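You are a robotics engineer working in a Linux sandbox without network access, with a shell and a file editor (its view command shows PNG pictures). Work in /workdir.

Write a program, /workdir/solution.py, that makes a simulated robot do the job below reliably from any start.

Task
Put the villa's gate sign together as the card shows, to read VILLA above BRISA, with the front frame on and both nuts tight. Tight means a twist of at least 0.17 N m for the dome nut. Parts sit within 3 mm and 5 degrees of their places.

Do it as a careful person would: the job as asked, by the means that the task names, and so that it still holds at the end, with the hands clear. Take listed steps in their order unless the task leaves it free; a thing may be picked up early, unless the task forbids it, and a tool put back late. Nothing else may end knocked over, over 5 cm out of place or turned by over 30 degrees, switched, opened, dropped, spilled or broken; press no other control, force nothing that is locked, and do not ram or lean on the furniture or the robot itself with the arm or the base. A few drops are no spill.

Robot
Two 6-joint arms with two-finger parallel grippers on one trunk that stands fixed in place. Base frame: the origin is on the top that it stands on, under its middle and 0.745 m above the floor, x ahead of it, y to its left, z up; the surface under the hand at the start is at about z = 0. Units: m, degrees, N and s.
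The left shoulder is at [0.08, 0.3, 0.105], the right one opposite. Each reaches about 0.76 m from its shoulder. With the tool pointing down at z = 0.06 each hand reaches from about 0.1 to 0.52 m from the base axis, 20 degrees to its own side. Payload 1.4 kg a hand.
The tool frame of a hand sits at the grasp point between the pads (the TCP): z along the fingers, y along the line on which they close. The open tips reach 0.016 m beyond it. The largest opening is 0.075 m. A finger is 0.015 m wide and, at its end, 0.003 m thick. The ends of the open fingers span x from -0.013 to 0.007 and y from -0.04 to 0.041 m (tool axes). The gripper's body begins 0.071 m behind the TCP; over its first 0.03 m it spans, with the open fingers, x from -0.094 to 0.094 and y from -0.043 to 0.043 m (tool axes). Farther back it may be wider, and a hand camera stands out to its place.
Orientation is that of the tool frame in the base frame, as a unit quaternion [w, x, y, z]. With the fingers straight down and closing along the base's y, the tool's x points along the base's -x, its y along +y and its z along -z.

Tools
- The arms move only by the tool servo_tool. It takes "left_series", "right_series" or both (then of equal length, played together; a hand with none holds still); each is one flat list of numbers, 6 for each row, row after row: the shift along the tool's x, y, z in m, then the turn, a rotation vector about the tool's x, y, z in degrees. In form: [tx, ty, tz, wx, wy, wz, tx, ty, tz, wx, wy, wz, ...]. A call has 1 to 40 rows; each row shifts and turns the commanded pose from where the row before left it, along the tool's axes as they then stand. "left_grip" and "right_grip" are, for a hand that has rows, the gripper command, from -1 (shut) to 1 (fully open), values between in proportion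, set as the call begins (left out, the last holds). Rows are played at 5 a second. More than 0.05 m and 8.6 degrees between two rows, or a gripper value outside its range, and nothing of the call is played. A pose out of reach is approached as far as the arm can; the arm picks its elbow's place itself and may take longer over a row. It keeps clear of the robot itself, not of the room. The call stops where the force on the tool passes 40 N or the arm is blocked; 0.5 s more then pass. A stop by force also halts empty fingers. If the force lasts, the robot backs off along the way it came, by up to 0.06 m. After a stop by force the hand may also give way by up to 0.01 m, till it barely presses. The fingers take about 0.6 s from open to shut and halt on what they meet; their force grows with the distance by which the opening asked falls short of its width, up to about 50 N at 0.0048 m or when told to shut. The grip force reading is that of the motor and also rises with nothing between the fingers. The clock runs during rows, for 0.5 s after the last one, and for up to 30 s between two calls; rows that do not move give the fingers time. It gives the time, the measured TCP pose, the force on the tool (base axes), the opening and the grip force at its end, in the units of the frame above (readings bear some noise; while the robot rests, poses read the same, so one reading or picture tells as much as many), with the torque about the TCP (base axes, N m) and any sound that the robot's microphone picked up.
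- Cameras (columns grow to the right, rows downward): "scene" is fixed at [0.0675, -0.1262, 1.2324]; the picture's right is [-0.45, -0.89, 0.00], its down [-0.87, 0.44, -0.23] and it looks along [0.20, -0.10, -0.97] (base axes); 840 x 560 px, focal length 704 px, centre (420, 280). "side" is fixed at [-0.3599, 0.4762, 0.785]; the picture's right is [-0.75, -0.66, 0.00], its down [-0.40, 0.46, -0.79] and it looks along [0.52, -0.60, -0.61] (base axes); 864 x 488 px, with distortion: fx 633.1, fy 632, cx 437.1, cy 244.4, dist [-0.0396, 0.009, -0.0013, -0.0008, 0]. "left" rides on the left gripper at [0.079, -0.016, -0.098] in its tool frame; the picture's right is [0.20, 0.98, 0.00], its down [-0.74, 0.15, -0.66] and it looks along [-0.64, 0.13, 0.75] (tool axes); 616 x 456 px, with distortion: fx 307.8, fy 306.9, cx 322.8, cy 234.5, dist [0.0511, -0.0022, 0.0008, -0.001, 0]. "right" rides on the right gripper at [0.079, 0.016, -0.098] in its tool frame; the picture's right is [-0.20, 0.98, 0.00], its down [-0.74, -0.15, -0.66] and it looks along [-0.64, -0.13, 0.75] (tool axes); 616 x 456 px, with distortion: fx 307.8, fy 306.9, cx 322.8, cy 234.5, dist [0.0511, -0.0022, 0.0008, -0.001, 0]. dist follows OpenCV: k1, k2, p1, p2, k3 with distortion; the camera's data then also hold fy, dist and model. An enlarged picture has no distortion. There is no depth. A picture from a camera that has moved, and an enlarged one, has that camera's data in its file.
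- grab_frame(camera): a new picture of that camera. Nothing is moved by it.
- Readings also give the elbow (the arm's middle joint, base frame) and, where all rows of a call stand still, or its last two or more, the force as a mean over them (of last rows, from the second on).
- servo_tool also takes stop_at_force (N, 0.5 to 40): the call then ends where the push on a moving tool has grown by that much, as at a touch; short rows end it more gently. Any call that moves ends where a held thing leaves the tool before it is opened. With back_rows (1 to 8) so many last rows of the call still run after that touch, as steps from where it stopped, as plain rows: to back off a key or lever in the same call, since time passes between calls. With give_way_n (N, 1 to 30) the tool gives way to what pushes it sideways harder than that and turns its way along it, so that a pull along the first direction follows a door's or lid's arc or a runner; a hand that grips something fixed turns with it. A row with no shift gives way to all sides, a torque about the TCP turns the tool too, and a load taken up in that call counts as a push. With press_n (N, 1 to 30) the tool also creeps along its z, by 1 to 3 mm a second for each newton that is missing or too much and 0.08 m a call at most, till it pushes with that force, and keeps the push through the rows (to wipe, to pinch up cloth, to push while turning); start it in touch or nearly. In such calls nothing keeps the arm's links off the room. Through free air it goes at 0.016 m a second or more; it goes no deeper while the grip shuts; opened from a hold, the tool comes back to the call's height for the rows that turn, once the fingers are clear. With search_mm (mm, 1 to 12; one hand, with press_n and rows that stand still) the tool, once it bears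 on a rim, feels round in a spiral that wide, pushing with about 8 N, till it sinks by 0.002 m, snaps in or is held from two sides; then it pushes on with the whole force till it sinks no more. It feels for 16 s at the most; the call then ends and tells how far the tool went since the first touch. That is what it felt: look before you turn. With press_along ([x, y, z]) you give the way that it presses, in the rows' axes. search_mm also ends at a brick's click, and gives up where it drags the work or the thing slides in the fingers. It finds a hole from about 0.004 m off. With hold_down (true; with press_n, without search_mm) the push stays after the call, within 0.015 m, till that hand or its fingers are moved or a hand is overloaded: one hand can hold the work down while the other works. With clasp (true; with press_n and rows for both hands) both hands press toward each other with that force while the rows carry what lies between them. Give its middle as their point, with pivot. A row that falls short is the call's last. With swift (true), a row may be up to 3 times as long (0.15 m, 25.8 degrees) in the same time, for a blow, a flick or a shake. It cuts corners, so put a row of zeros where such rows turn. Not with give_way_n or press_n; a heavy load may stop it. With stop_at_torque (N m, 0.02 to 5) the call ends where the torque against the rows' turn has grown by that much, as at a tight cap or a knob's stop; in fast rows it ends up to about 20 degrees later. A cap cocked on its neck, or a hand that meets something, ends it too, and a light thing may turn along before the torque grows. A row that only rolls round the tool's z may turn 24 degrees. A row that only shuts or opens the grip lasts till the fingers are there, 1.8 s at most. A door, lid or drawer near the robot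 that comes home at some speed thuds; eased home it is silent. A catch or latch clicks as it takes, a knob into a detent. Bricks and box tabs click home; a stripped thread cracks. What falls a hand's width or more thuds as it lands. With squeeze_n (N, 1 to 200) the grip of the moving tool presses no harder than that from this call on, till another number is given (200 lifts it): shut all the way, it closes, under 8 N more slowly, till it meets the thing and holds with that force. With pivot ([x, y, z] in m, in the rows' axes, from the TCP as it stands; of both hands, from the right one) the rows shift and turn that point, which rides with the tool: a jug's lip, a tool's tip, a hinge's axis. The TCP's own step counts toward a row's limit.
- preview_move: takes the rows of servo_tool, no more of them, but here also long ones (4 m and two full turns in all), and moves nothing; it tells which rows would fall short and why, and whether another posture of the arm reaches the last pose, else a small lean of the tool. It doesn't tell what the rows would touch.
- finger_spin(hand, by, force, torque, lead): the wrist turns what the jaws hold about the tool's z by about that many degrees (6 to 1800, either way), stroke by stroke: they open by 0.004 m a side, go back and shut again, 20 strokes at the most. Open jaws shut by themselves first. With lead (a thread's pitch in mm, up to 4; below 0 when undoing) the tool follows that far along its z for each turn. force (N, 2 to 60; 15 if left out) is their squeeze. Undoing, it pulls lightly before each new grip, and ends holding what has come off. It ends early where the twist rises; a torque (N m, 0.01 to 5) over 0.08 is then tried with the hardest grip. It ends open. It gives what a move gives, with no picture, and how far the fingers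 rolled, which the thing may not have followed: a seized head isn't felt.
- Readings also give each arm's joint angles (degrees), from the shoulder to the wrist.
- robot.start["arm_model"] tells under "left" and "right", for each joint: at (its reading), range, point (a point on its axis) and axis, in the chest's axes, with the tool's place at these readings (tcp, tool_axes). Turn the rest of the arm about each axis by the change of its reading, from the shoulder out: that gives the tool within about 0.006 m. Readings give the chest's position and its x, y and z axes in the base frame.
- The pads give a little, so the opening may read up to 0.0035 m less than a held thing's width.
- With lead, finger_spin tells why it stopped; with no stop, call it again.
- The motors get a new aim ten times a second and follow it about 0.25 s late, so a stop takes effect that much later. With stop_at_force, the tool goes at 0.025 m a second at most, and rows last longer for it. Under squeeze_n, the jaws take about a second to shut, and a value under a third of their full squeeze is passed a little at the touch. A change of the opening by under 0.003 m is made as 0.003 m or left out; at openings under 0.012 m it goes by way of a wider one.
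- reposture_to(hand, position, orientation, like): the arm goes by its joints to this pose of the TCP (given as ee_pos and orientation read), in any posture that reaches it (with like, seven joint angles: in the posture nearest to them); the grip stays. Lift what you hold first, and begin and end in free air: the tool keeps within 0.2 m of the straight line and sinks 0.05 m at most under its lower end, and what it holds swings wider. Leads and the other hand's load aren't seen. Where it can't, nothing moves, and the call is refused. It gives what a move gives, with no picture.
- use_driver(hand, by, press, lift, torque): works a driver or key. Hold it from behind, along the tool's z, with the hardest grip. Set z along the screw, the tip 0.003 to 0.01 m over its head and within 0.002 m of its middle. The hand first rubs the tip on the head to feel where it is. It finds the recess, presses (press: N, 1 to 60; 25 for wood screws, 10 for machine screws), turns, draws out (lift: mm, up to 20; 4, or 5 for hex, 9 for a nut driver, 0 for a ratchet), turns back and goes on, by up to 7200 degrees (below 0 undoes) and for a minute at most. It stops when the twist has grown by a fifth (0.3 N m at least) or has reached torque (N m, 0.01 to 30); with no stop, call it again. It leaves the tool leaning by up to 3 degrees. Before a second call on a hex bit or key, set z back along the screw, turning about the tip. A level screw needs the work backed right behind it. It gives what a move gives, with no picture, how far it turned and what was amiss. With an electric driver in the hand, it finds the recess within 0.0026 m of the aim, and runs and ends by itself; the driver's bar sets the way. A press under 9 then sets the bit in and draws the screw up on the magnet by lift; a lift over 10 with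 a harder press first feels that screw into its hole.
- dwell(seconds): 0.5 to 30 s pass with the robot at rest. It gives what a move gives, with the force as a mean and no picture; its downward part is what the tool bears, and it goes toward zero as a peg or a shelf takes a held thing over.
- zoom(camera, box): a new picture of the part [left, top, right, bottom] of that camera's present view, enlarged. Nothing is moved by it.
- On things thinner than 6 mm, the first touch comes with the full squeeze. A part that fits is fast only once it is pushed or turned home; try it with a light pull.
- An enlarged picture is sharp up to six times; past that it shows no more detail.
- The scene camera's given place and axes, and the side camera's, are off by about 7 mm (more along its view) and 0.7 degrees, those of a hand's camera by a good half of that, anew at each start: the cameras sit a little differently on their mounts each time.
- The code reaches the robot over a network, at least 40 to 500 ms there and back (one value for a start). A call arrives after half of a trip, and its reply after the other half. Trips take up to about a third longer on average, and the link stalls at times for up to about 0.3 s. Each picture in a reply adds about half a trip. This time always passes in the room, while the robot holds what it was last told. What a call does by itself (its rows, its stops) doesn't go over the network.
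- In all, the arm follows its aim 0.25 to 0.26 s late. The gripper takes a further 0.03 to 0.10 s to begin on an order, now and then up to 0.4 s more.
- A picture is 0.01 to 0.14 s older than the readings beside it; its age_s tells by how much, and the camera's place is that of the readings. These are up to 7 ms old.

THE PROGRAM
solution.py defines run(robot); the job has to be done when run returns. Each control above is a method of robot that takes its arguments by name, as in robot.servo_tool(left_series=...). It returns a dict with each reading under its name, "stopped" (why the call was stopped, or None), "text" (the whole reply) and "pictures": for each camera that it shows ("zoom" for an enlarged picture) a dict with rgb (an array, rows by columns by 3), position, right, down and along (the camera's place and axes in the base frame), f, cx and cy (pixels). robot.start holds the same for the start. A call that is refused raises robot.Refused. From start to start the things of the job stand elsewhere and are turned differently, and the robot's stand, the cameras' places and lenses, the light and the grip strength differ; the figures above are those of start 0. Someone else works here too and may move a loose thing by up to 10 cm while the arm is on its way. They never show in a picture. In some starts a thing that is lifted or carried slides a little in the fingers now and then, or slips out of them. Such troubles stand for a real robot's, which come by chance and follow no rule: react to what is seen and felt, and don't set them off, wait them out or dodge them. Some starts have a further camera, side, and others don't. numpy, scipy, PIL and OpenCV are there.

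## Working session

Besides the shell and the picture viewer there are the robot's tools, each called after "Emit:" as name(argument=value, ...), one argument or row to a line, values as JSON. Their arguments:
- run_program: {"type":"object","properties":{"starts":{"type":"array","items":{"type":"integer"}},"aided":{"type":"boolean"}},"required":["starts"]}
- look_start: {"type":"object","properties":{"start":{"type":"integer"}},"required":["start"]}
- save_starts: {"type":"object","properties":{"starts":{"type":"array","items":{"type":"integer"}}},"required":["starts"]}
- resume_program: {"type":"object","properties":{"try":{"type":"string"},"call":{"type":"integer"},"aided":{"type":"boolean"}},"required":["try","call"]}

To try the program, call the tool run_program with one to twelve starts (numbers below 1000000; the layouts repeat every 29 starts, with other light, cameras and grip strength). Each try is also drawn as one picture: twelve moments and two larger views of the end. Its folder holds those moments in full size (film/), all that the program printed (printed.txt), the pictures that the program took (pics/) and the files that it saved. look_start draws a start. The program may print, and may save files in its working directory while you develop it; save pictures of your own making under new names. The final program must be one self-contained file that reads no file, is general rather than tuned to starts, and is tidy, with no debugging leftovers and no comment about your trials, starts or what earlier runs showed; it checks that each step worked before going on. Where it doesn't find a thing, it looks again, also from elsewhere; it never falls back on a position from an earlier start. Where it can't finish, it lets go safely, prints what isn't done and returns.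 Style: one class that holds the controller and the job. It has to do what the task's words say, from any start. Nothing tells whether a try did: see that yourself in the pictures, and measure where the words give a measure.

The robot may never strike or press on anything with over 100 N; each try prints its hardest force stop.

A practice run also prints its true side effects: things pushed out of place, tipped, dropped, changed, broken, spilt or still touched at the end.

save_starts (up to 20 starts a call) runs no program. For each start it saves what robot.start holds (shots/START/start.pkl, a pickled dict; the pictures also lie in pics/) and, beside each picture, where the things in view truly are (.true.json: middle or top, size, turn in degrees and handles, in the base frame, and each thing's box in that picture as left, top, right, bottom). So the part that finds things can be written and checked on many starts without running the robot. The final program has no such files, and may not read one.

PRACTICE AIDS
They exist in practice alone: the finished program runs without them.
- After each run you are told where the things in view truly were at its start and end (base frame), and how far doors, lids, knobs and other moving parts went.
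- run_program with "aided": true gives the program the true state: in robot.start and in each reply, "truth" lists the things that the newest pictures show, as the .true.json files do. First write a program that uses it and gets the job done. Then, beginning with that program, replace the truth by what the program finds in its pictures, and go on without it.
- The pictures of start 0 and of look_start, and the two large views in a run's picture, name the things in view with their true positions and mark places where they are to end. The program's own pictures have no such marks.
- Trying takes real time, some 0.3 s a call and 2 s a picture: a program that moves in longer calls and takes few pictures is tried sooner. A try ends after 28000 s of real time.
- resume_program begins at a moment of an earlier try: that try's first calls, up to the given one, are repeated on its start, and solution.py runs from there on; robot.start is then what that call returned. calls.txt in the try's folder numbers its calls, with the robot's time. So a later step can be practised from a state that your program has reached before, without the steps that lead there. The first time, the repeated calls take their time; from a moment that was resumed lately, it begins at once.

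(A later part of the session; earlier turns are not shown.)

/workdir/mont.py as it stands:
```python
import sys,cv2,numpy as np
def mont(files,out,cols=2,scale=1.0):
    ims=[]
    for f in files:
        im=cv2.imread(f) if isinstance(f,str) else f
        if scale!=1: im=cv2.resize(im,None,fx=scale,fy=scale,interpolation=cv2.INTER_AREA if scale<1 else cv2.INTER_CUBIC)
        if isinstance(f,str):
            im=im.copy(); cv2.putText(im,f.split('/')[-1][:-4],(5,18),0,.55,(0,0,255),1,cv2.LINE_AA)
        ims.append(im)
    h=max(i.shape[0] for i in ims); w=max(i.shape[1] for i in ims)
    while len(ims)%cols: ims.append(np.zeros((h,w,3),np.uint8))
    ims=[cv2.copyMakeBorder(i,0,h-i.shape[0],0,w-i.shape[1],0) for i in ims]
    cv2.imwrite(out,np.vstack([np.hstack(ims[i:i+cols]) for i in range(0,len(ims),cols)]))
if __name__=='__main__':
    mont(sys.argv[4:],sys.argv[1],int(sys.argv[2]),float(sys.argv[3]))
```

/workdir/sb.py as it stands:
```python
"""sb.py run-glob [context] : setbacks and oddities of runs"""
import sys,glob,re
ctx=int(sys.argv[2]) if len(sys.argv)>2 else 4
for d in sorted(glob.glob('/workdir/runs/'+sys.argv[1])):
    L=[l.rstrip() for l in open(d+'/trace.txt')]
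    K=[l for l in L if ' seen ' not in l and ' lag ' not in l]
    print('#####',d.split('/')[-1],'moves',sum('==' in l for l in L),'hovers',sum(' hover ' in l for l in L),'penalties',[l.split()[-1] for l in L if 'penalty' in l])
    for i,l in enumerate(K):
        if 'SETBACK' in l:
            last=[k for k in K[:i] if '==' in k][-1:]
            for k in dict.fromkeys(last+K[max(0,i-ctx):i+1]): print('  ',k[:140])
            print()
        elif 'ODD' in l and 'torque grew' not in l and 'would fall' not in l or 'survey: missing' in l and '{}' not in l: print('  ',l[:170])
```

Emit:
run_program(
  starts=[16,8,10,11,12,15,18,19],
)

```text
start 16: the program ran to its end; ended at 1408 s after 675 calls; force stops 0; side effects: none; picture: runs/040_start16/film.png
truly, at the start (base frame, m): letter tile middle [0.29, -0.178, 0.005], turned 57.0 degrees; letter tile middle [0.385, 0.497, 0.005], turned -63.0 degrees; letter tile middle [0.351, -0.258, 0.005], turned -6.0 degrees; letter tile middle [0.313, 0.6, 0.005], turned 170.0 degrees; letter tile middle [0.214, 0.049, 0.005], turned 7.0 degrees; letter tile middle [0.05, 0.433, 0.005], turned 36.0 degrees; letter tile middle [0.331, -0.06, 0.005], turned 156.0 degrees; letter tile middle [0.169, -0.078, 0.005], turned -154.0 degrees; letter tile middle [0.499, 0.199, 0.005], turned -179.0 degrees; letter tile middle [0.122, 0.541, 0.005], turned 148.0 degrees; front frame middle [0.527, -0.156, 0.017], turned -88.0 degrees; dome nut middle [0.414, 0.422, 0.009], turned -125.0 degrees; dome nut middle [0.399, 0.301, 0.009], turned 87.0 degrees; clay flower pot middle [0.405, -0.37, 0.038], turned -90.0 degrees; sign back middle [0.334, 0.15, 0.013], turned -90.0 degrees; frame rest middle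 [0.527, -0.156, 0.007], turned -88.0 degrees
truly, at the end (base frame, m): letter tile middle [0.352, 0.21, 0.008], turned -90.0 degrees; letter tile middle [0.285, 0.149, 0.008], turned -90.0 degrees; letter tile middle [0.352, 0.149, 0.008], turned -90.0 degrees; letter tile middle [0.352, 0.119, 0.008], turned -90.0 degrees; letter tile middle [0.352, 0.089, 0.008], turned -90.0 degrees; letter tile middle [0.286, 0.21, 0.008], turned -90.0 degrees; letter tile middle [0.285, 0.179, 0.008], turned -90.0 degrees; letter tile middle [0.352, 0.179, 0.008], turned -90.0 degrees; letter tile middle [0.285, 0.119, 0.008], turned -90.0 degrees; letter tile middle [0.285, 0.089, 0.008], turned -90.0 degrees; front frame middle [0.319, 0.15, 0.015], turned 90.0 degrees; dome nut middle [0.319, 0.05, 0.027], turned -22.0 degrees; dome nut middle [0.319, 0.25, 0.027], turned -110.0 degrees
Setback: the tile has slid in the fingers
The sign is together and both nuts are tight.

start 8: the program ran to its end; ended at 1566 s after 795 calls; force stops 0; side effects: none; picture: runs/040_start8/film.png
truly, at the start (base frame, m): letter tile middle [0.361, -0.155, 0.005], turned 81.0 degrees; letter tile middle [0.498, 0.094, 0.005], turned 144.0 degrees; letter tile middle [0.149, -0.033, 0.005], turned 49.0 degrees; letter tile middle [0.148, 0.088, 0.005], turned -31.0 degrees; letter tile middle [0.111, -0.129, 0.005], turned 78.0 degrees; letter tile middle [0.298, 0.229, 0.005], turned 150.0 degrees; letter tile middle [0.217, -0.233, 0.005], turned -38.0 degrees; letter tile middle [0.504, -0.038, 0.005], turned -112.0 degrees; letter tile middle [0.409, 0.214, 0.005], turned -127.0 degrees; letter tile middle [0.564, 0.185, 0.005], turned -140.0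 degrees; front frame middle [0.508, -0.237, 0.017], turned -77.0 degrees; dome nut middle [0.482, 0.274, 0.009], turned -96.0 degrees; dome nut middle [0.354, 0.375, 0.009], turned -88.0 degrees; frame rest middle [0.508, -0.237, 0.007], turned -77.0 degrees; clay flower pot middle [0.405, -0.47, 0.038], turned -90.0 degrees; clay flower pot middle [0.435, 0.55, 0.043], turned -90.0 degrees
truly, at the end (base frame, m): letter tile middle [0.353, 0.111, 0.008], turned -90.0 degrees; letter tile middle [0.286, 0.052, 0.008], turned -90.0 degrees; letter tile middle [0.353, 0.05, 0.008], turned -90.0 degrees; letter tile middle [0.353, 0.02, 0.008], turned -90.0 degrees; letter tile middle [0.353, -0.01, 0.008], turned -90.0 degrees; letter tile middle [0.286, 0.112, 0.008], turned -90.0 degrees; letter tile middle [0.286, 0.082, 0.008], turned -90.0 degrees; letter tile middle [0.353, 0.081, 0.008], turned -90.0 degrees; letter tile middle [0.286, 0.021, 0.008], turned -90.0 degrees; letter tile middle [0.286, -0.01, 0.008], turned -90.0 degrees; front frame middle [0.319, 0.051, 0.015], turned 90.0 degrees; dome nut middle [0.32, -0.049, 0.027], turned 167.0 degrees; dome nut middle [0.32, 0.151, 0.027], turned -142.0 degrees
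Setback: the tile is not where it was
The sign is together and both nuts are tight.

start 10: the program ran to its end; ended at 1350 s after 715 calls; force stops 0; side effects: none; picture: runs/040_start10/film.png
truly, at the start (base frame, m): letter tile middle [0.243, -0.384, 0.005], turned 69.0 degrees; letter tile middle [0.22, 0.273, 0.005], turned 124.0 degrees; letter tile middle [0.206, -0.49, 0.005], turned -27.0 degrees; letter tile middle [0.383, 0.055, 0.005], turned -157.0 degrees; letter tile middle [0.305, -0.513, 0.005], turned -79.0 degrees; letter tile middle [0.071, 0.093, 0.005], turned -24.0 degrees; letter tile middle [0.515, -0.017, 0.005], turned -165.0 degrees; letter tile middle [0.186, -0.274, 0.005], turned 78.0 degrees; letter tile middle [0.572, 0.187, 0.005], turned 99.0 degrees; letter tile middle [0.151, -0.035, 0.005], turned -16.0 degrees; front frame middle [0.449, -0.415, 0.017], turned -96.0 degrees; dome nut middle [0.449, 0.027, 0.009], turned 157.0 degrees; dome nut middle [0.371, 0.187, 0.009], turned -103.0 degrees; clay flower pot middle [0.435, 0.35, 0.043], turned -90.0 degrees; frame rest middle [0.449, -0.415, 0.007], turned -96.0 degrees; sign back middle [0.334, -0.15, 0.013], turned -90.0 degrees
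truly, at the end (base frame, m): letter tile middle [0.354, -0.091, 0.008], turned -90.0 degrees; letter tile middle [0.287, -0.15, 0.008], turned -90.0 degrees; letter tile middle [0.354, -0.181, 0.008], turned -90.0 degrees; letter tile middle [0.354, -0.151, 0.008], turned -90.0 degrees; letter tile middle [0.354, -0.211, 0.008], turned -90.0 degrees; letter tile middle [0.286, -0.089, 0.008], turned -90.0 degrees; letter tile middle [0.286, -0.119, 0.008], turned -90.0 degrees; letter tile middle [0.354, -0.121, 0.008], turned -90.0 degrees; letter tile middle [0.287, -0.18, 0.008], turned -90.0 degrees; letter tile middle [0.287, -0.21, 0.008], turned -90.0 degrees; front frame middle [0.32, -0.151, 0.015], turned -90.0 degrees; dome nut middle [0.32, -0.05, 0.027], turned -35.0 degrees; dome nut middle [0.32, -0.25, 0.027], turned -16.0 degrees
The sign is together and both nuts are tight.

start 11: the program ran to its end; ended at 1545 s after 810 calls; force stops 0; side effects: none; picture: runs/040_start11/film.png
truly, at the start (base frame, m): letter tile middle [0.129, -0.146, 0.005], turned 27.0 degrees; letter tile middle [0.233, 0.35, 0.005], turned -30.0 degrees; letter tile middle [0.207, -0.329, 0.005], turned -25.0 degrees; letter tile middle [0.123, 0.085, 0.005], turned -85.0 degrees; letter tile middle [0.26, -0.149, 0.005], turned -117.0 degrees; letter tile middle [0.403, 0.384, 0.005], turned 15.0 degrees; letter tile middle [0.495, 0.086, 0.005], turned 162.0 degrees; letter tile middle [0.143, 0.019, 0.005], turned 146.0 degrees; letter tile middle [0.498, 0.194, 0.005], turned -15.0 degrees; letter tile middle [0.201, 0.249, 0.005], turned -128.0 degrees; front frame middle [0.423, -0.239, 0.017], turned -71.0 degrees; dome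 nut middle [0.553, 0.153, 0.009], turned 165.0 degrees; dome nut middle [0.443, 0.269, 0.009], turned -70.0 degrees; frame rest middle [0.423, -0.239, 0.007], turned -71.0 degrees; clay flower pot middle [0.405, -0.47, 0.038], turned -90.0 degrees; clay flower pot middle [0.435, 0.55, 0.043], turned -90.0 degrees
truly, at the end (base frame, m): letter tile middle [0.353, 0.112, 0.008], turned -90.0 degrees; letter tile middle [0.353, 0.082, 0.008], turned -90.0 degrees; letter tile middle [0.353, 0.021, 0.008], turned -90.0 degrees; letter tile middle [0.352, 0.052, 0.008], turned -90.0 degrees; letter tile middle [0.353, -0.01, 0.008], turned -90.0 degrees; letter tile middle [0.286, 0.112, 0.008], turned -90.0 degrees; letter tile middle [0.285, 0.082, 0.008], turned -90.0 degrees; letter tile middle [0.286, 0.052, 0.008], turned -90.0 degrees; letter tile middle [0.286, 0.021, 0.008], turned -90.0 degrees; letter tile middle [0.285, -0.01, 0.008], turned -91.0 degrees; front frame middle [0.319, 0.051, 0.015], turned 90.0 degrees; dome nut middle [0.319, -0.049, 0.027], turned 89.0 degrees; dome nut middle [0.319, 0.151, 0.027], turned -106.0 degrees
Setback: the tile is not where it was
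Setback: the nut does not go onto its stud
The sign is together and both nuts are tight.

start 12: the program ran to its end; ended at 1406 s after 697 calls; force stops 0; side effects: none; picture: runs/040_start12/film.png
truly, at the start (base frame, m): letter tile middle [0.292, -0.571, 0.005], turned -51.0 degrees; letter tile middle [0.494, -0.066, 0.005], turned 77.0 degrees; letter tile middle [0.188, -0.115, 0.005], turned 24.0 degrees; letter tile middle [0.532, -0.232, 0.005], turned 71.0 degrees; letter tile middle [0.088, -0.424, 0.005], turned 93.0 degrees; letter tile middle [0.5, 0.074, 0.005], turned -176.0 degrees; letter tile middle [0.253, -0.493, 0.005], turned 73.0 degrees; letter tile middle [0.278, -0.419, 0.005], turned -68.0 degrees; letter tile middle [0.317, 0.044, 0.005], turned 146.0 degrees; letter tile middle [0.154, 0.002, 0.005], turned -153.0 degrees; front frame middle [0.507, -0.473, 0.017], turned -90.0 degrees; dome nut middle [0.444, 0.039, 0.009], turned -38.0 degrees; dome nut middle [0.42, 0.149, 0.009], turned 64.0 degrees; clay flower pot middle [0.435, 0.35, 0.043], turned -90.0 degrees; sign back middle [0.334, -0.15, 0.013], turned -90.0 degrees; frame rest middle [0.507, -0.473, 0.007], turned -90.0 degrees
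truly, at the end (base frame, m): letter tile middle [0.354, -0.09, 0.008], turned -90.0 degrees; letter tile middle [0.354, -0.121, 0.008], turned -90.0 degrees; letter tile middle [0.353, -0.181, 0.008], turned -90.0 degrees; letter tile middle [0.354, -0.151, 0.008], turned -90.0 degrees; letter tile middle [0.354, -0.211, 0.008], turned -90.0 degrees; letter tile middle [0.286, -0.09, 0.008], turned -90.0 degrees; letter tile middle [0.287, -0.121, 0.008], turned -90.0 degrees; letter tile middle [0.286, -0.151, 0.008], turned -90.0 degrees; letter tile middle [0.287, -0.181, 0.008], turned -90.0 degrees; letter tile middle [0.287, -0.211, 0.008], turned -90.0 degrees; front frame middle [0.32, -0.151, 0.015], turned -90.0 degrees; dome nut middle [0.32, -0.05, 0.027], turned -82.0 degrees; dome nut middle [0.32, -0.25, 0.027], turned 157.0 degrees
The sign is together and both nuts are tight.

start 15: the program ran to its end; ended at 1707 s after 835 calls; force stops 0; side effects: none; picture: runs/040_start15/film.png
truly, at the start (base frame, m): letter tile middle [0.331, -0.378, 0.005], turned 52.0 degrees; letter tile middle [0.224, 0.16, 0.005], turned -95.0 degrees; letter tile middle [0.221, -0.417, 0.005], turned -128.0 degrees; letter tile middle [0.08, 0.137, 0.005], turned -26.0 degrees; letter tile middle [0.137, -0.065, 0.005], turned -160.0 degrees; letter tile middle [0.235, 0.37, 0.005], turned 149.0 degrees; letter tile middle [0.493, -0.04, 0.005], turned 65.0 degrees; letter tile middle [0.156, -0.231, 0.005], turned 127.0 degrees; letter tile middle [0.31, 0.156, 0.005], turned -131.0 degrees; letter tile middle [0.388, 0.349, 0.005], turned -138.0 degrees; front frame middle [0.518, -0.352, 0.017], turned -101.0 degrees; dome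 nut middle [0.383, 0.103, 0.009], turned -158.0 degrees; dome nut middle [0.435, 0.265, 0.009], turned -134.0 degrees; clay flower pot middle [0.435, 0.45, 0.043], turned -90.0 degrees; frame rest middle [0.518, -0.352, 0.007], turned -101.0 degrees; sign back middle [0.334, -0.05, 0.013], turned -90.0 degrees
truly, at the end (base frame, m): letter tile middle [0.353, 0.011, 0.008], turned -90.0 degrees; letter tile middle [0.286, -0.051, 0.008], turned -90.0 degrees; letter tile middle [0.353, -0.049, 0.008], turned -90.0 degrees; letter tile middle [0.353, -0.08, 0.008], turned -90.0 degrees; letter tile middle [0.286, -0.111, 0.008], turned -90.0 degrees; letter tile middle [0.286, 0.01, 0.008], turned -90.0 degrees; letter tile middle [0.286, -0.021, 0.008], turned -90.0 degrees; letter tile middle [0.353, -0.019, 0.008], turned -90.0 degrees; letter tile middle [0.287, -0.081, 0.008], turned -90.0 degrees; letter tile middle [0.353, -0.111, 0.008], turned -90.0 degrees; front frame middle [0.32, -0.051, 0.015], turned 90.0 degrees; dome nut middle [0.32, -0.15, 0.027], turned -40.0 degrees; dome nut middle [0.32, 0.05, 0.027], turned 9.0 degrees
Setback: the frame does not lie flat on the sign
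Setback: the frame does not lie flat on the sign
The sign is together and both nuts are tight.

start 18: the program ran to its end; ended at 1571 s after 737 calls; force stops 0; side effects: none; picture: runs/040_start18/film.png
truly, at the start (base frame, m): letter tile middle [0.3, -0.13, 0.005], turned 50.0 degrees; letter tile middle [0.212, 0.251, 0.005], turned -142.0 degrees; letter tile middle [0.234, -0.229, 0.005], turned -90.0 degrees; letter tile middle [0.511, 0.273, 0.005], turned -135.0 degrees; letter tile middle [0.408, -0.103, 0.005], turned -96.0 degrees; letter tile middle [0.492, 0.426, 0.005], turned 14.0 degrees; letter tile middle [0.383, -0.351, 0.005], turned -19.0 degrees; letter tile middle [0.157, -0.159, 0.005], turned 109.0 degrees; letter tile middle [0.257, 0.484, 0.005], turned -122.0 degrees; letter tile middle [0.279, 0.418, 0.005], turned -86.0 degrees; front frame middle [0.566, -0.22, 0.017], turned -88.0 degrees; dome nut middle [0.374, 0.279, 0.009], turned -57.0 degrees; dome nut middle [0.43, 0.273, 0.009], turned 98.0 degrees; clay flower pot middle [0.405, -0.47, 0.038], turned -90.0 degrees; frame rest middle [0.566, -0.22, 0.007], turned -88.0 degrees; clay flower pot middle [0.435, 0.55, 0.043], turned -90.0 degrees
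truly, at the end (base frame, m): letter tile middle [0.354, 0.111, 0.008], turned -90.0 degrees; letter tile middle [0.354, 0.08, 0.008], turned -90.0 degrees; letter tile middle [0.354, 0.019, 0.008], turned -90.0 degrees; letter tile middle [0.353, 0.049, 0.008], turned -90.0 degrees; letter tile middle [0.287, -0.011, 0.008], turned -90.0 degrees; letter tile middle [0.286, 0.112, 0.008], turned -90.0 degrees; letter tile middle [0.287, 0.08, 0.008], turned -90.0 degrees; letter tile middle [0.287, 0.05, 0.008], turned -90.0 degrees; letter tile middle [0.287, 0.02, 0.008], turned -90.0 degrees; letter tile middle [0.354, -0.011, 0.008], turned -90.0 degrees; front frame middle [0.32, 0.051, 0.015], turned -90.0 degrees; dome nut middle [0.32, 0.15, 0.027], turned -98.0 degrees; dome nut middle [0.32, -0.05, 0.027], turned 14.0 degrees
Setback: the frame does not lie flat on the sign
The sign is together and both nuts are tight.

start 19: the program ran to its end; ended at 1212 s after 813 calls; force stops 0; side effects: none; picture: runs/040_start19/film.png
truly, at the start (base frame, m): letter tile middle [0.282, -0.229, 0.005], turned -6.0 degrees; letter tile middle [0.225, 0.524, 0.005], turned -87.0 degrees; letter tile middle [0.196, -0.214, 0.005], turned 31.0 degrees; letter tile middle [0.193, 0.43, 0.005], turned 21.0 degrees; letter tile middle [0.514, 0.154, 0.005], turned 136.0 degrees; letter tile middle [0.397, 0.439, 0.005], turned -16.0 degrees; letter tile middle [0.116, 0.01, 0.005], turned -58.0 degrees; letter tile middle [0.18, 0.087, 0.005], turned -100.0 degrees; letter tile middle [0.421, 0.531, 0.005], turned 6.0 degrees; letter tile middle [0.489, 0.362, 0.005], turned -43.0 degrees; front frame middle [0.457, -0.144, 0.017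], turned -109.0 degrees; dome nut middle [0.513, 0.259, 0.009], turned 78.0 degrees; dome nut middle [0.381, 0.335, 0.009], turned -63.0 degrees; clay flower pot middle [0.405, -0.37, 0.038], turned -90.0 degrees; sign back middle [0.334, 0.15, 0.013], turned -90.0 degrees; frame rest middle [0.457, -0.144, 0.007], turned -109.0 degrees
truly, at the end (base frame, m): letter tile middle [0.353, 0.211, 0.009], turned -90.0 degrees; letter tile middle [0.354, 0.181, 0.009], turned -90.0 degrees; letter tile middle [0.353, 0.121, 0.009], turned -90.0 degrees; letter tile middle [0.353, 0.151, 0.009], turned -90.0 degrees; letter tile middle [0.353, 0.089, 0.009], turned -90.0 degrees; letter tile middle [0.286, 0.211, 0.009], turned -90.0 degrees; letter tile middle [0.287, 0.181, 0.009], turned -90.0 degrees; letter tile middle [0.286, 0.151, 0.009], turned -90.0 degrees; letter tile middle [0.286, 0.121, 0.009], turned -90.0 degrees; letter tile middle [0.286, 0.089, 0.009], turned -90.0 degrees; front frame middle [0.238, 0.027, 0.01], turned 161.0 degrees; dome nut middle [0.513, 0.259, 0.009], turned 78.0 degrees; dome nut middle [0.381, 0.335, 0.009], turned -63.0 degrees
Setback: the left arm was stopped: stopped in row 11 (left hand): the held thing left the tool; the commanded pose is now the measured one
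Setback: the frame is not where it was
Setback: the frame is not where it was
Setback: the frame is not where it was
Setback: the frame is not where it was
Setback: the frame is not where it was
Setback: the frame is not where it was
Setback: the frame is not where it was
Setback: the frame is not where it was
Setback: the frame is not where it was
Not done: the frame, 2 nuts
```

```bash
cd /workdir && cp -r parts keep/v5 && python3 sb.py '040_start19' 7 | head -34; grep "seen frame" runs/040_start19/trace.txt | head -8 | cut -c1-150; python3 sb.py '040_start1[58]' 7 | head -40; python3 sb.py '040_start11' 2 | head -14; grep "drop \|sunk" runs/040_start11/trace.txt | tail -22 | cut -c1-80 | head -22
```

```text
##### 040_start19 moves 24 hovers 43 penalties []
   410 618s ODD {} stopped in row 11 (left hand): the held thing left the tool; the commanded pose is now the measured one
   394 587s == frame None at [ 192.  -64.    0. -150.] left cost 1.1 grasp 13.8 0.0 to [329. 159.  90.]
   403 608s hover 15: miss 1.17 [ 0.98 -0.64 -0.46  0.09  0.29 -0.17]
   404 611s sunk to [ 0.22 -1.38 -0.36  0.09  0.29 -0.28]
   406 612s [270] grip moved it [-1.17  0.53 -0.17 -0.03 -0.01  0.11] 0.91; planned [-1.23 -0.05 -0.24 -0.01  0.25 -0.17]
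   406 612s gripped 13.5 force 53.7
   408 615s [272] hold frame changed [-1.26  0.02 -0.2  -0.05  0.25 -0.17] 0.94 169
   408 615s routes left [-36.  12. 103.  65.  92.  55.] worst 0
   410 618s ODD {} stopped in row 11 (left hand): the held thing left the tool; the commanded pose is now the measured one
   410 618s SETBACK the left arm was stopped: stopped in row 11 (left hand): the held thing left the tool; the commanded pose is now the measur

   459 692s == frame None at [328. 160.  13. -90.] left cost 1.8 grasp 13.8 0.4 to [328. 159. -90.]
   451 683s routes left [  34.    0.   90.   83.   90. -100.] worst 0
   455 687s routes left [ -11.    0.   90.   83.   90. -100.] worst 0
   459 692s [288] survey: missing {}
   459 692s routes left [-32.   7. 108.  61.  99.  59.] worst 0
   460 692s routes left [-32.   7. 108.  61.  99.  59.] worst 0
   463 700s [290] sight frame moved [-4.84 -2.67  4.49  5.94  0.16 -0.69] 0.38 78
   463 700s SETBACK the frame is not where it was

   500 753s == frame None at [338. 160.  13. -90.] left cost 2.2 grasp 13.8 0.4 to [328. 159. -90.]
   492 745s routes left [  55.    0.   90.   83.   90. -100.] worst 0
   496 749s routes left [  10.    0.   90.   83.   90. -100.] worst 0
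   500 753s [304] survey: missing {}
   500 753s routes left [-39.  19.  96.  70.  86.  52.] worst 0
   501 753s routes left [-39.  19.  96.  70.  86.  52.] worst 0
   504 762s [306] sight frame moved [ -3.07 -12.75  -4.39  -2.97  -0.49  -0.55] 0.40 78
   504 762s SETBACK the frame is not where it was

   545 820s == frame None at [327. 159.  13. -90.] left cost 2.5 grasp 13.8 0.4 to [328. 159.  90.]
   537 812s routes left [  22.    0.   90.   83.   90. -100.] worst 0
   541 816s routes left [ -23.    0.   90.   83.   90. -100.] worst 0
   545 820s [321] survey: missing {}
10 14s [4] seen frame on rest None [ 466.96 -135.69   13.75    0.76   -0.77 -109.04] share 0.71 223 letter 1.00 1.00
424 642s [276] seen frame None [247.89  36.3    8.24   1.18  -0.78 -17.07] share 0.25 79 letter 1.00 1.00
425 642s [277] seen frame on sign None [325.44 162.74  23.13   0.53   0.03 -89.95] share 0.30 94 letter 1.00 1.00
433 655s [280] seen frame None [244.35  36.3   -0.97   0.61  -0.39 -16.31] share 0.25 77 letter 1.00 1.00
434 655s [281] seen frame on sign None [325.48 162.88  24.86   0.46   0.19 -90.09] share 0.30 94 letter 1.00 1.00
440 664s [282] seen frame None [244.71  34.26  -6.99   0.43  -0.07 -17.15] share 0.27 83 letter 1.00 1.00
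441 664s [283] seen frame on sign None [325.48 162.8   23.66   0.56   0.02 -89.98] share 0.31 96 letter 1.00 1.00
447 678s [284] seen frame on sign None [328.33 159.25  13.1    0.     0.   -89.92] share 0.00 0 letter 1.00 1.00
##### 040_start15 moves 22 hovers 100 penalties ['inf', '10']
   430 787s == frame None at [ 528. -338.   14. -100.] right cost 1.9 grasp 13.8 0.0 to [328. -43.  91.]
   453 830s hover 17: miss 0.47 [-0.03 -0.47  1.05 -0.39 -0.   -0.1 ]
   454 833s sunk to [ 0.05  0.32 -1.26 -0.14 -0.07 -0.11]
   455 833s [299] hold frame changed [-0.07 -0.07 -0.02  0.1   0.19  0.06] 0.55 101
   455 833s [300] sight sign moved [-0.46 -0.24 -0.15  0.14 -0.15  0.06] 0.89 173
   455 833s frame at [-0.6   0.01  1.39  0.39 -0.02  0.11]
   458 839s [302] sight sign moved [-0.91  0.28 -0.27  0.09  0.07  0.04] 0.85 223
   458 839s [303] frame off [-2.48 -0.44  1.36  1.53  0.21  0.1 ] 0.56 118
   458 839s SETBACK the frame does not lie flat on the sign

   472 865s == frame None at [324. -47.  26. -89.] right cost 1.8 grasp 13.8 0.4 to [328. -43. -89.]
   494 902s hover 17: miss 0.35 [ 0.19 -0.1   0.36 -0.37  0.21 -0.14]
   495 906s sunk to [ 0.45  0.24 -0.82 -0.21  0.05 -0.16]
   496 906s [324] hold frame changed [-0.09 -0.   -0.01  0.02 -0.02 -0.  ] 0.62 119
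   496 906s [325] sight sign moved [-0.06  0.02 -0.21  0.13 -0.02 -0.03] 0.87 172
   496 906s frame at [ 0.56 -0.28  0.94 -0.3  -0.05  0.22]
   499 911s [327] sight sign moved [-0.33  0.49 -0.11  0.06 -0.01 -0.04] 0.80 218
   499 911s [328] frame off [ 2.28  0.32  1.14 -1.45 -0.15  0.18] 0.60 124
   499 911s SETBACK the frame does not lie flat on the sign

##### 040_start18 moves 19 hovers 62 penalties []
   399 754s == frame None at [ 570. -215.   14.  -88.] right cost 12.1 grasp 10.7 5.0 to [325.  55. -90.]
   421 800s hover 17: miss 0.62 [ 0.36  0.05 -1.55 -0.23 -0.34  0.26]
   422 804s sunk to [-0.16 -0.26 -2.66 -0.31 -0.26  0.1 ]
   423 804s [273] hold frame changed [-0.29  0.32 -0.83  0.18  0.99  0.1 ] 0.60 105
   423 804s [274] sight sign moved [-0.43 -0.4  -0.11  0.01  0.21  0.17] 0.88 171
   423 804s frame at [-0.06  0.8   1.6  -0.14  1.05 -0.16]
   426 809s [276] sight sign moved [-1.77 -1.82 -0.27 -0.13 -0.01  0.18] 0.85 267
   426 809s [277] frame off [-0.14 -0.77  2.1  -0.68 -0.95 -0.77] 0.52 118
   426 809s SETBACK the frame does not lie flat on the sign

##### 040_start11 moves 18 hovers 102 penalties []
   103 178s == tile I at [225. 352.   0. -29.] left cost 2.1 grasp 58 0.4 to (0, 1)
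   104 178s routes left [  2.  -8. 127.  63.  83.  34.] worst 0
   107 183s [64] sight tile moved [ 28.13 -20.05  12.41   0.08  -0.75  -2.27] 0.06 4
   107 183s SETBACK the tile is not where it was

   580 1073s == nut None at [546. 155.   0.   0.] left cost 2.2 grasp 25.5 0.0 to 1
   664 1190s sunk to [-0.49 -0.76 -3.56  0.2  -0.01 -0.1 ]
   664 1190s drop 1.19
   664 1190s SETBACK the nut does not go onto its stud

477 810s sunk to [ 0.35 -0.64 -6.37  0.16 -0.25  0.34]
481 816s sunk to [ 0.34 -0.36 -4.16  0.04  0.16 -0.25]
481 816s drop 2.11
600 1100s sunk to [-1.    1.38  1.21 -0.52  0.03 -0.07]
614 1122s sunk to [-0.28 -0.71 -3.81  0.25  0.16  0.05]
624 1135s sunk to [-0.79 -0.76 -2.23 -0.14  0.01  0.1 ]
624 1135s drop 0.84
628 1141s sunk to [ 0.29 -0.23 -2.7   0.3   0.06 -0.18]
628 1141s drop 1.32
634 1150s sunk to [ 0.17  0.04 -3.39  0.15 -0.17  0.15]
634 1150s drop 0.97
640 1158s sunk to [ 0.18 -1.17 -3.36  0.11  0.33 -0.  ]
640 1158s drop 1.10
652 1174s sunk to [ 0.23 -0.2  -3.54  0.08 -0.06  0.11]
652 1174s drop 0.79
664 1190s sunk to [-0.49 -0.76 -3.56  0.2  -0.01 -0.1 ]
664 1190s drop 1.19
669 1204s sunk to [ 0.06 -0.01 -2.92  0.02 -0.15  0.23]
691 1241s sunk to [-1.02  1.1   0.36 -0.23  0.09 -0.35]
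703 1260s sunk to [-0.34 -0.67 -3.77  0.15  0.43  0.18]
709 1268s sunk to [-0.18 -0.22 -1.13 -0.05 -0.13 -0.27]
709 1268s drop 2.82
```

View /workdir/runs/040_start19/film.png

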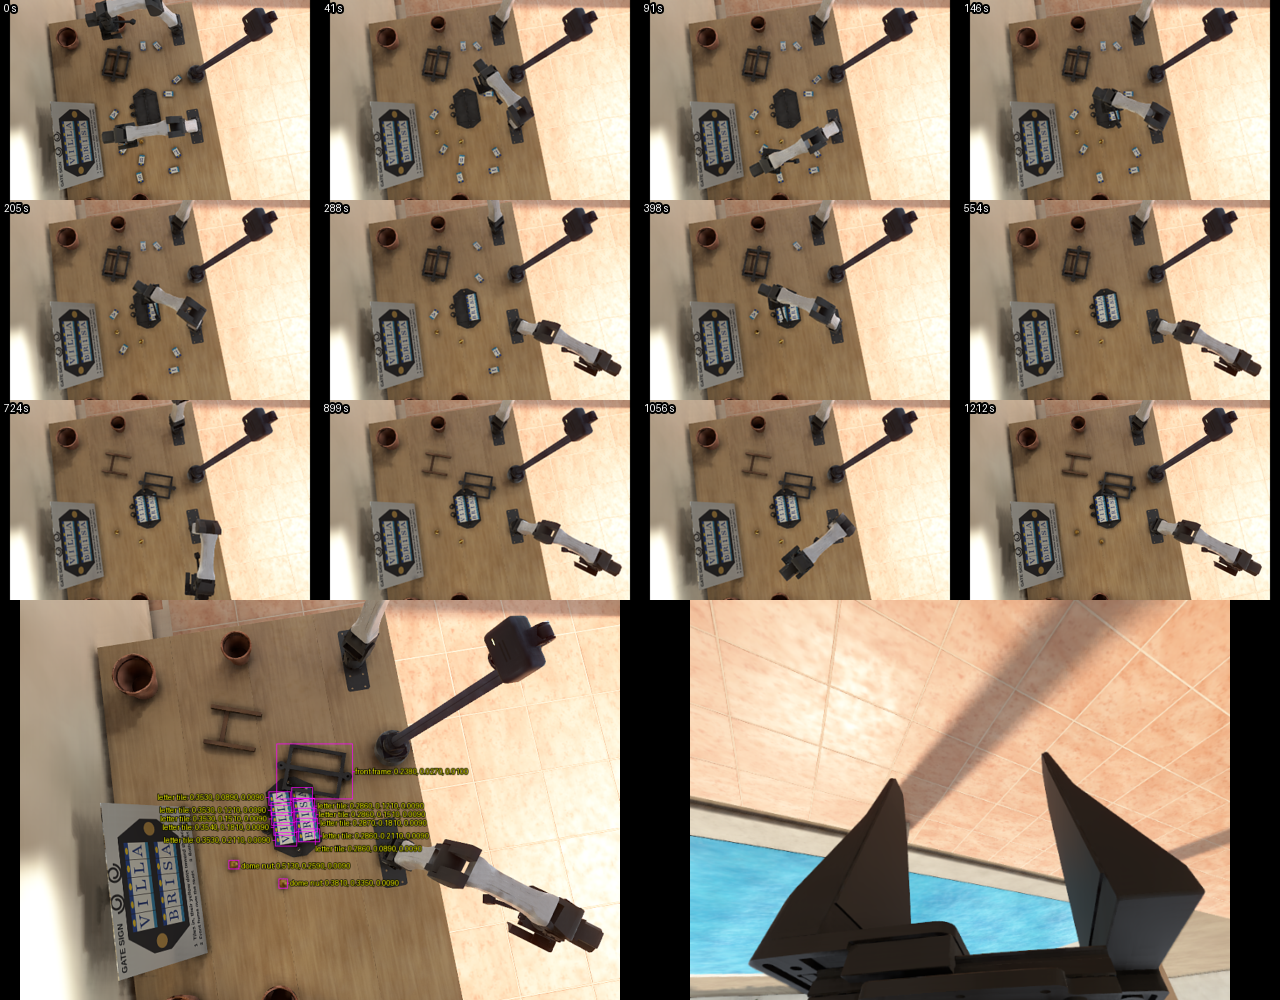

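```bash
cd /workdir && python3 mont.py view/a.png 3 0.8 runs/040_start19/n0276.jpg runs/040_start19/n0277.jpg runs/040_start19/n0290.jpg runs/040_start15/n0303.jpg runs/040_start15/n0328.jpg runs/040_start18/n0277.jpg; grep -h "frame off" runs/0[234]*/trace.txt | cut -c1-100 | tail -32; grep "seen frame" runs/040_start19/trace.txt | sed -n '8,12p' | cut -c1-150
```

```text
359 660s [310] frame off [-0.11  0.16  0.44  0.25  0.27  0.01] 0.56 120
595 1145s [456] frame off [-1.13 -0.39  0.04  0.67 -0.2   0.15] 0.56 108
455 633s [333] frame off [ 0.77  0.31  0.57 -0.67 -0.13  0.06] 0.55 111
450 787s [331] frame off [-0.77 -0.75  0.18  0.33 -0.05 -0.2 ] 0.58 122
537 798s [393] frame off [ 0.16 -0.18 -0.    0.21  0.05 -0.07] 0.56 115
455 630s [321] frame off [-0.51  0.26  0.07 -0.18 -0.09  0.2 ] 0.50 109
433 689s [321] frame off [ 1.    0.03  0.42 -0.11  0.24 -0.19] 0.48 105
491 875s [336] frame off [ 1.36 -0.01  0.38 -1.45  0.17  0.12] 0.46 100
550 802s [378] frame off [-1.31 -1.49  0.64  1.4   0.08 -0.02] 0.59 117
605 1012s [361] frame off [ 1.44  0.76  0.64 -0.94 -0.13 -0.28] 0.63 130
458 666s [325] frame off [ 0.18 -0.25  0.14 -0.1   0.05 -0.05] 0.49 109
1182 2136s [500] frame off [ 0.13  0.25  0.26  0.31 -0.16  0.23] 0.55 121
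381 635s [280] frame off [ 1.06  0.33 -0.24 -0.34 -0.18 -0.16] 0.56 140
533 794s [366] frame off [-0.28 -1.11  1.97 -0.87 -0.97 -0.65] 0.54 120
590 992s [399] frame off [-0.09  0.23  0.51 -0.27 -0.19  0.38] 0.50 106
408 626s [294] frame off [ 1.44 -0.85  1.07 -0.27 -0.2  -0.44] 0.50 109
410 650s [299] frame off [ 0.3   0.66  0.32 -0.75 -0.37 -0.15] 0.55 116
495 842s [332] frame off [ 0.19  0.95  0.92 -0.38 -0.61  0.01] 0.56 115
469 815s [319] frame off [ 0.33 -0.12  0.19 -0.58  0.05  0.02] 0.58 119
405 634s [284] frame off [ 1.04 -0.09  0.34 -1.15  0.02  0.15] 0.55 106
452 764s [313] frame off [-0.13 -0.55 -0.17  0.03 -0.26 -0.1 ] 0.52 112
394 657s [277] frame off [ 0.23  0.8   0.35 -1.1  -0.14  0.08] 0.54 119
458 839s [303] frame off [-2.48 -0.44  1.36  1.53  0.21  0.1 ] 0.56 118
499 911s [328] frame off [ 2.28  0.32  1.14 -1.45 -0.15  0.18] 0.60 124
539 977s [359] frame off [-0.74  0.37  0.61 -0.28 -0.06  0.06] 0.59 122
438 791s [294] frame off [ 1.53 -0.98  0.85  1.35  0.02 -0.07] 0.61 119
426 809s [277] frame off [-0.14 -0.77  2.1  -0.68 -0.95 -0.77] 0.52 118
458 866s [300] frame off [-0.33  0.39  0.06 -0.24 -0.06 -0.06] 0.59 132
518 886s [327] frame off [-0.03 -0.51  0.63  1.43  0.01  0.26] 0.53 116
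447 678s [284] seen frame on sign None [328.33 159.25  13.1    0.     0.   -89.92] share 0.00 0 letter 1.00 1.00
451 683s [285] seen frame on sign None [328.33 159.25  13.1    0.     0.   -89.92] share 0.00 0 letter 1.00 1.00
455 687s [286] seen frame on sign None [328.33 159.25  13.1    0.     0.   -89.92] share 0.00 0 letter 1.00 1.00
459 692s [287] seen frame on sign None [328.2  159.63  14.49  -0.13   0.27 -89.88] share 0.48 85 letter 1.00 1.00
469 710s [293] seen frame None [248.19  36.27   7.75   0.88  -0.43 -16.53] share 0.28 88 letter 1.00 1.00
```

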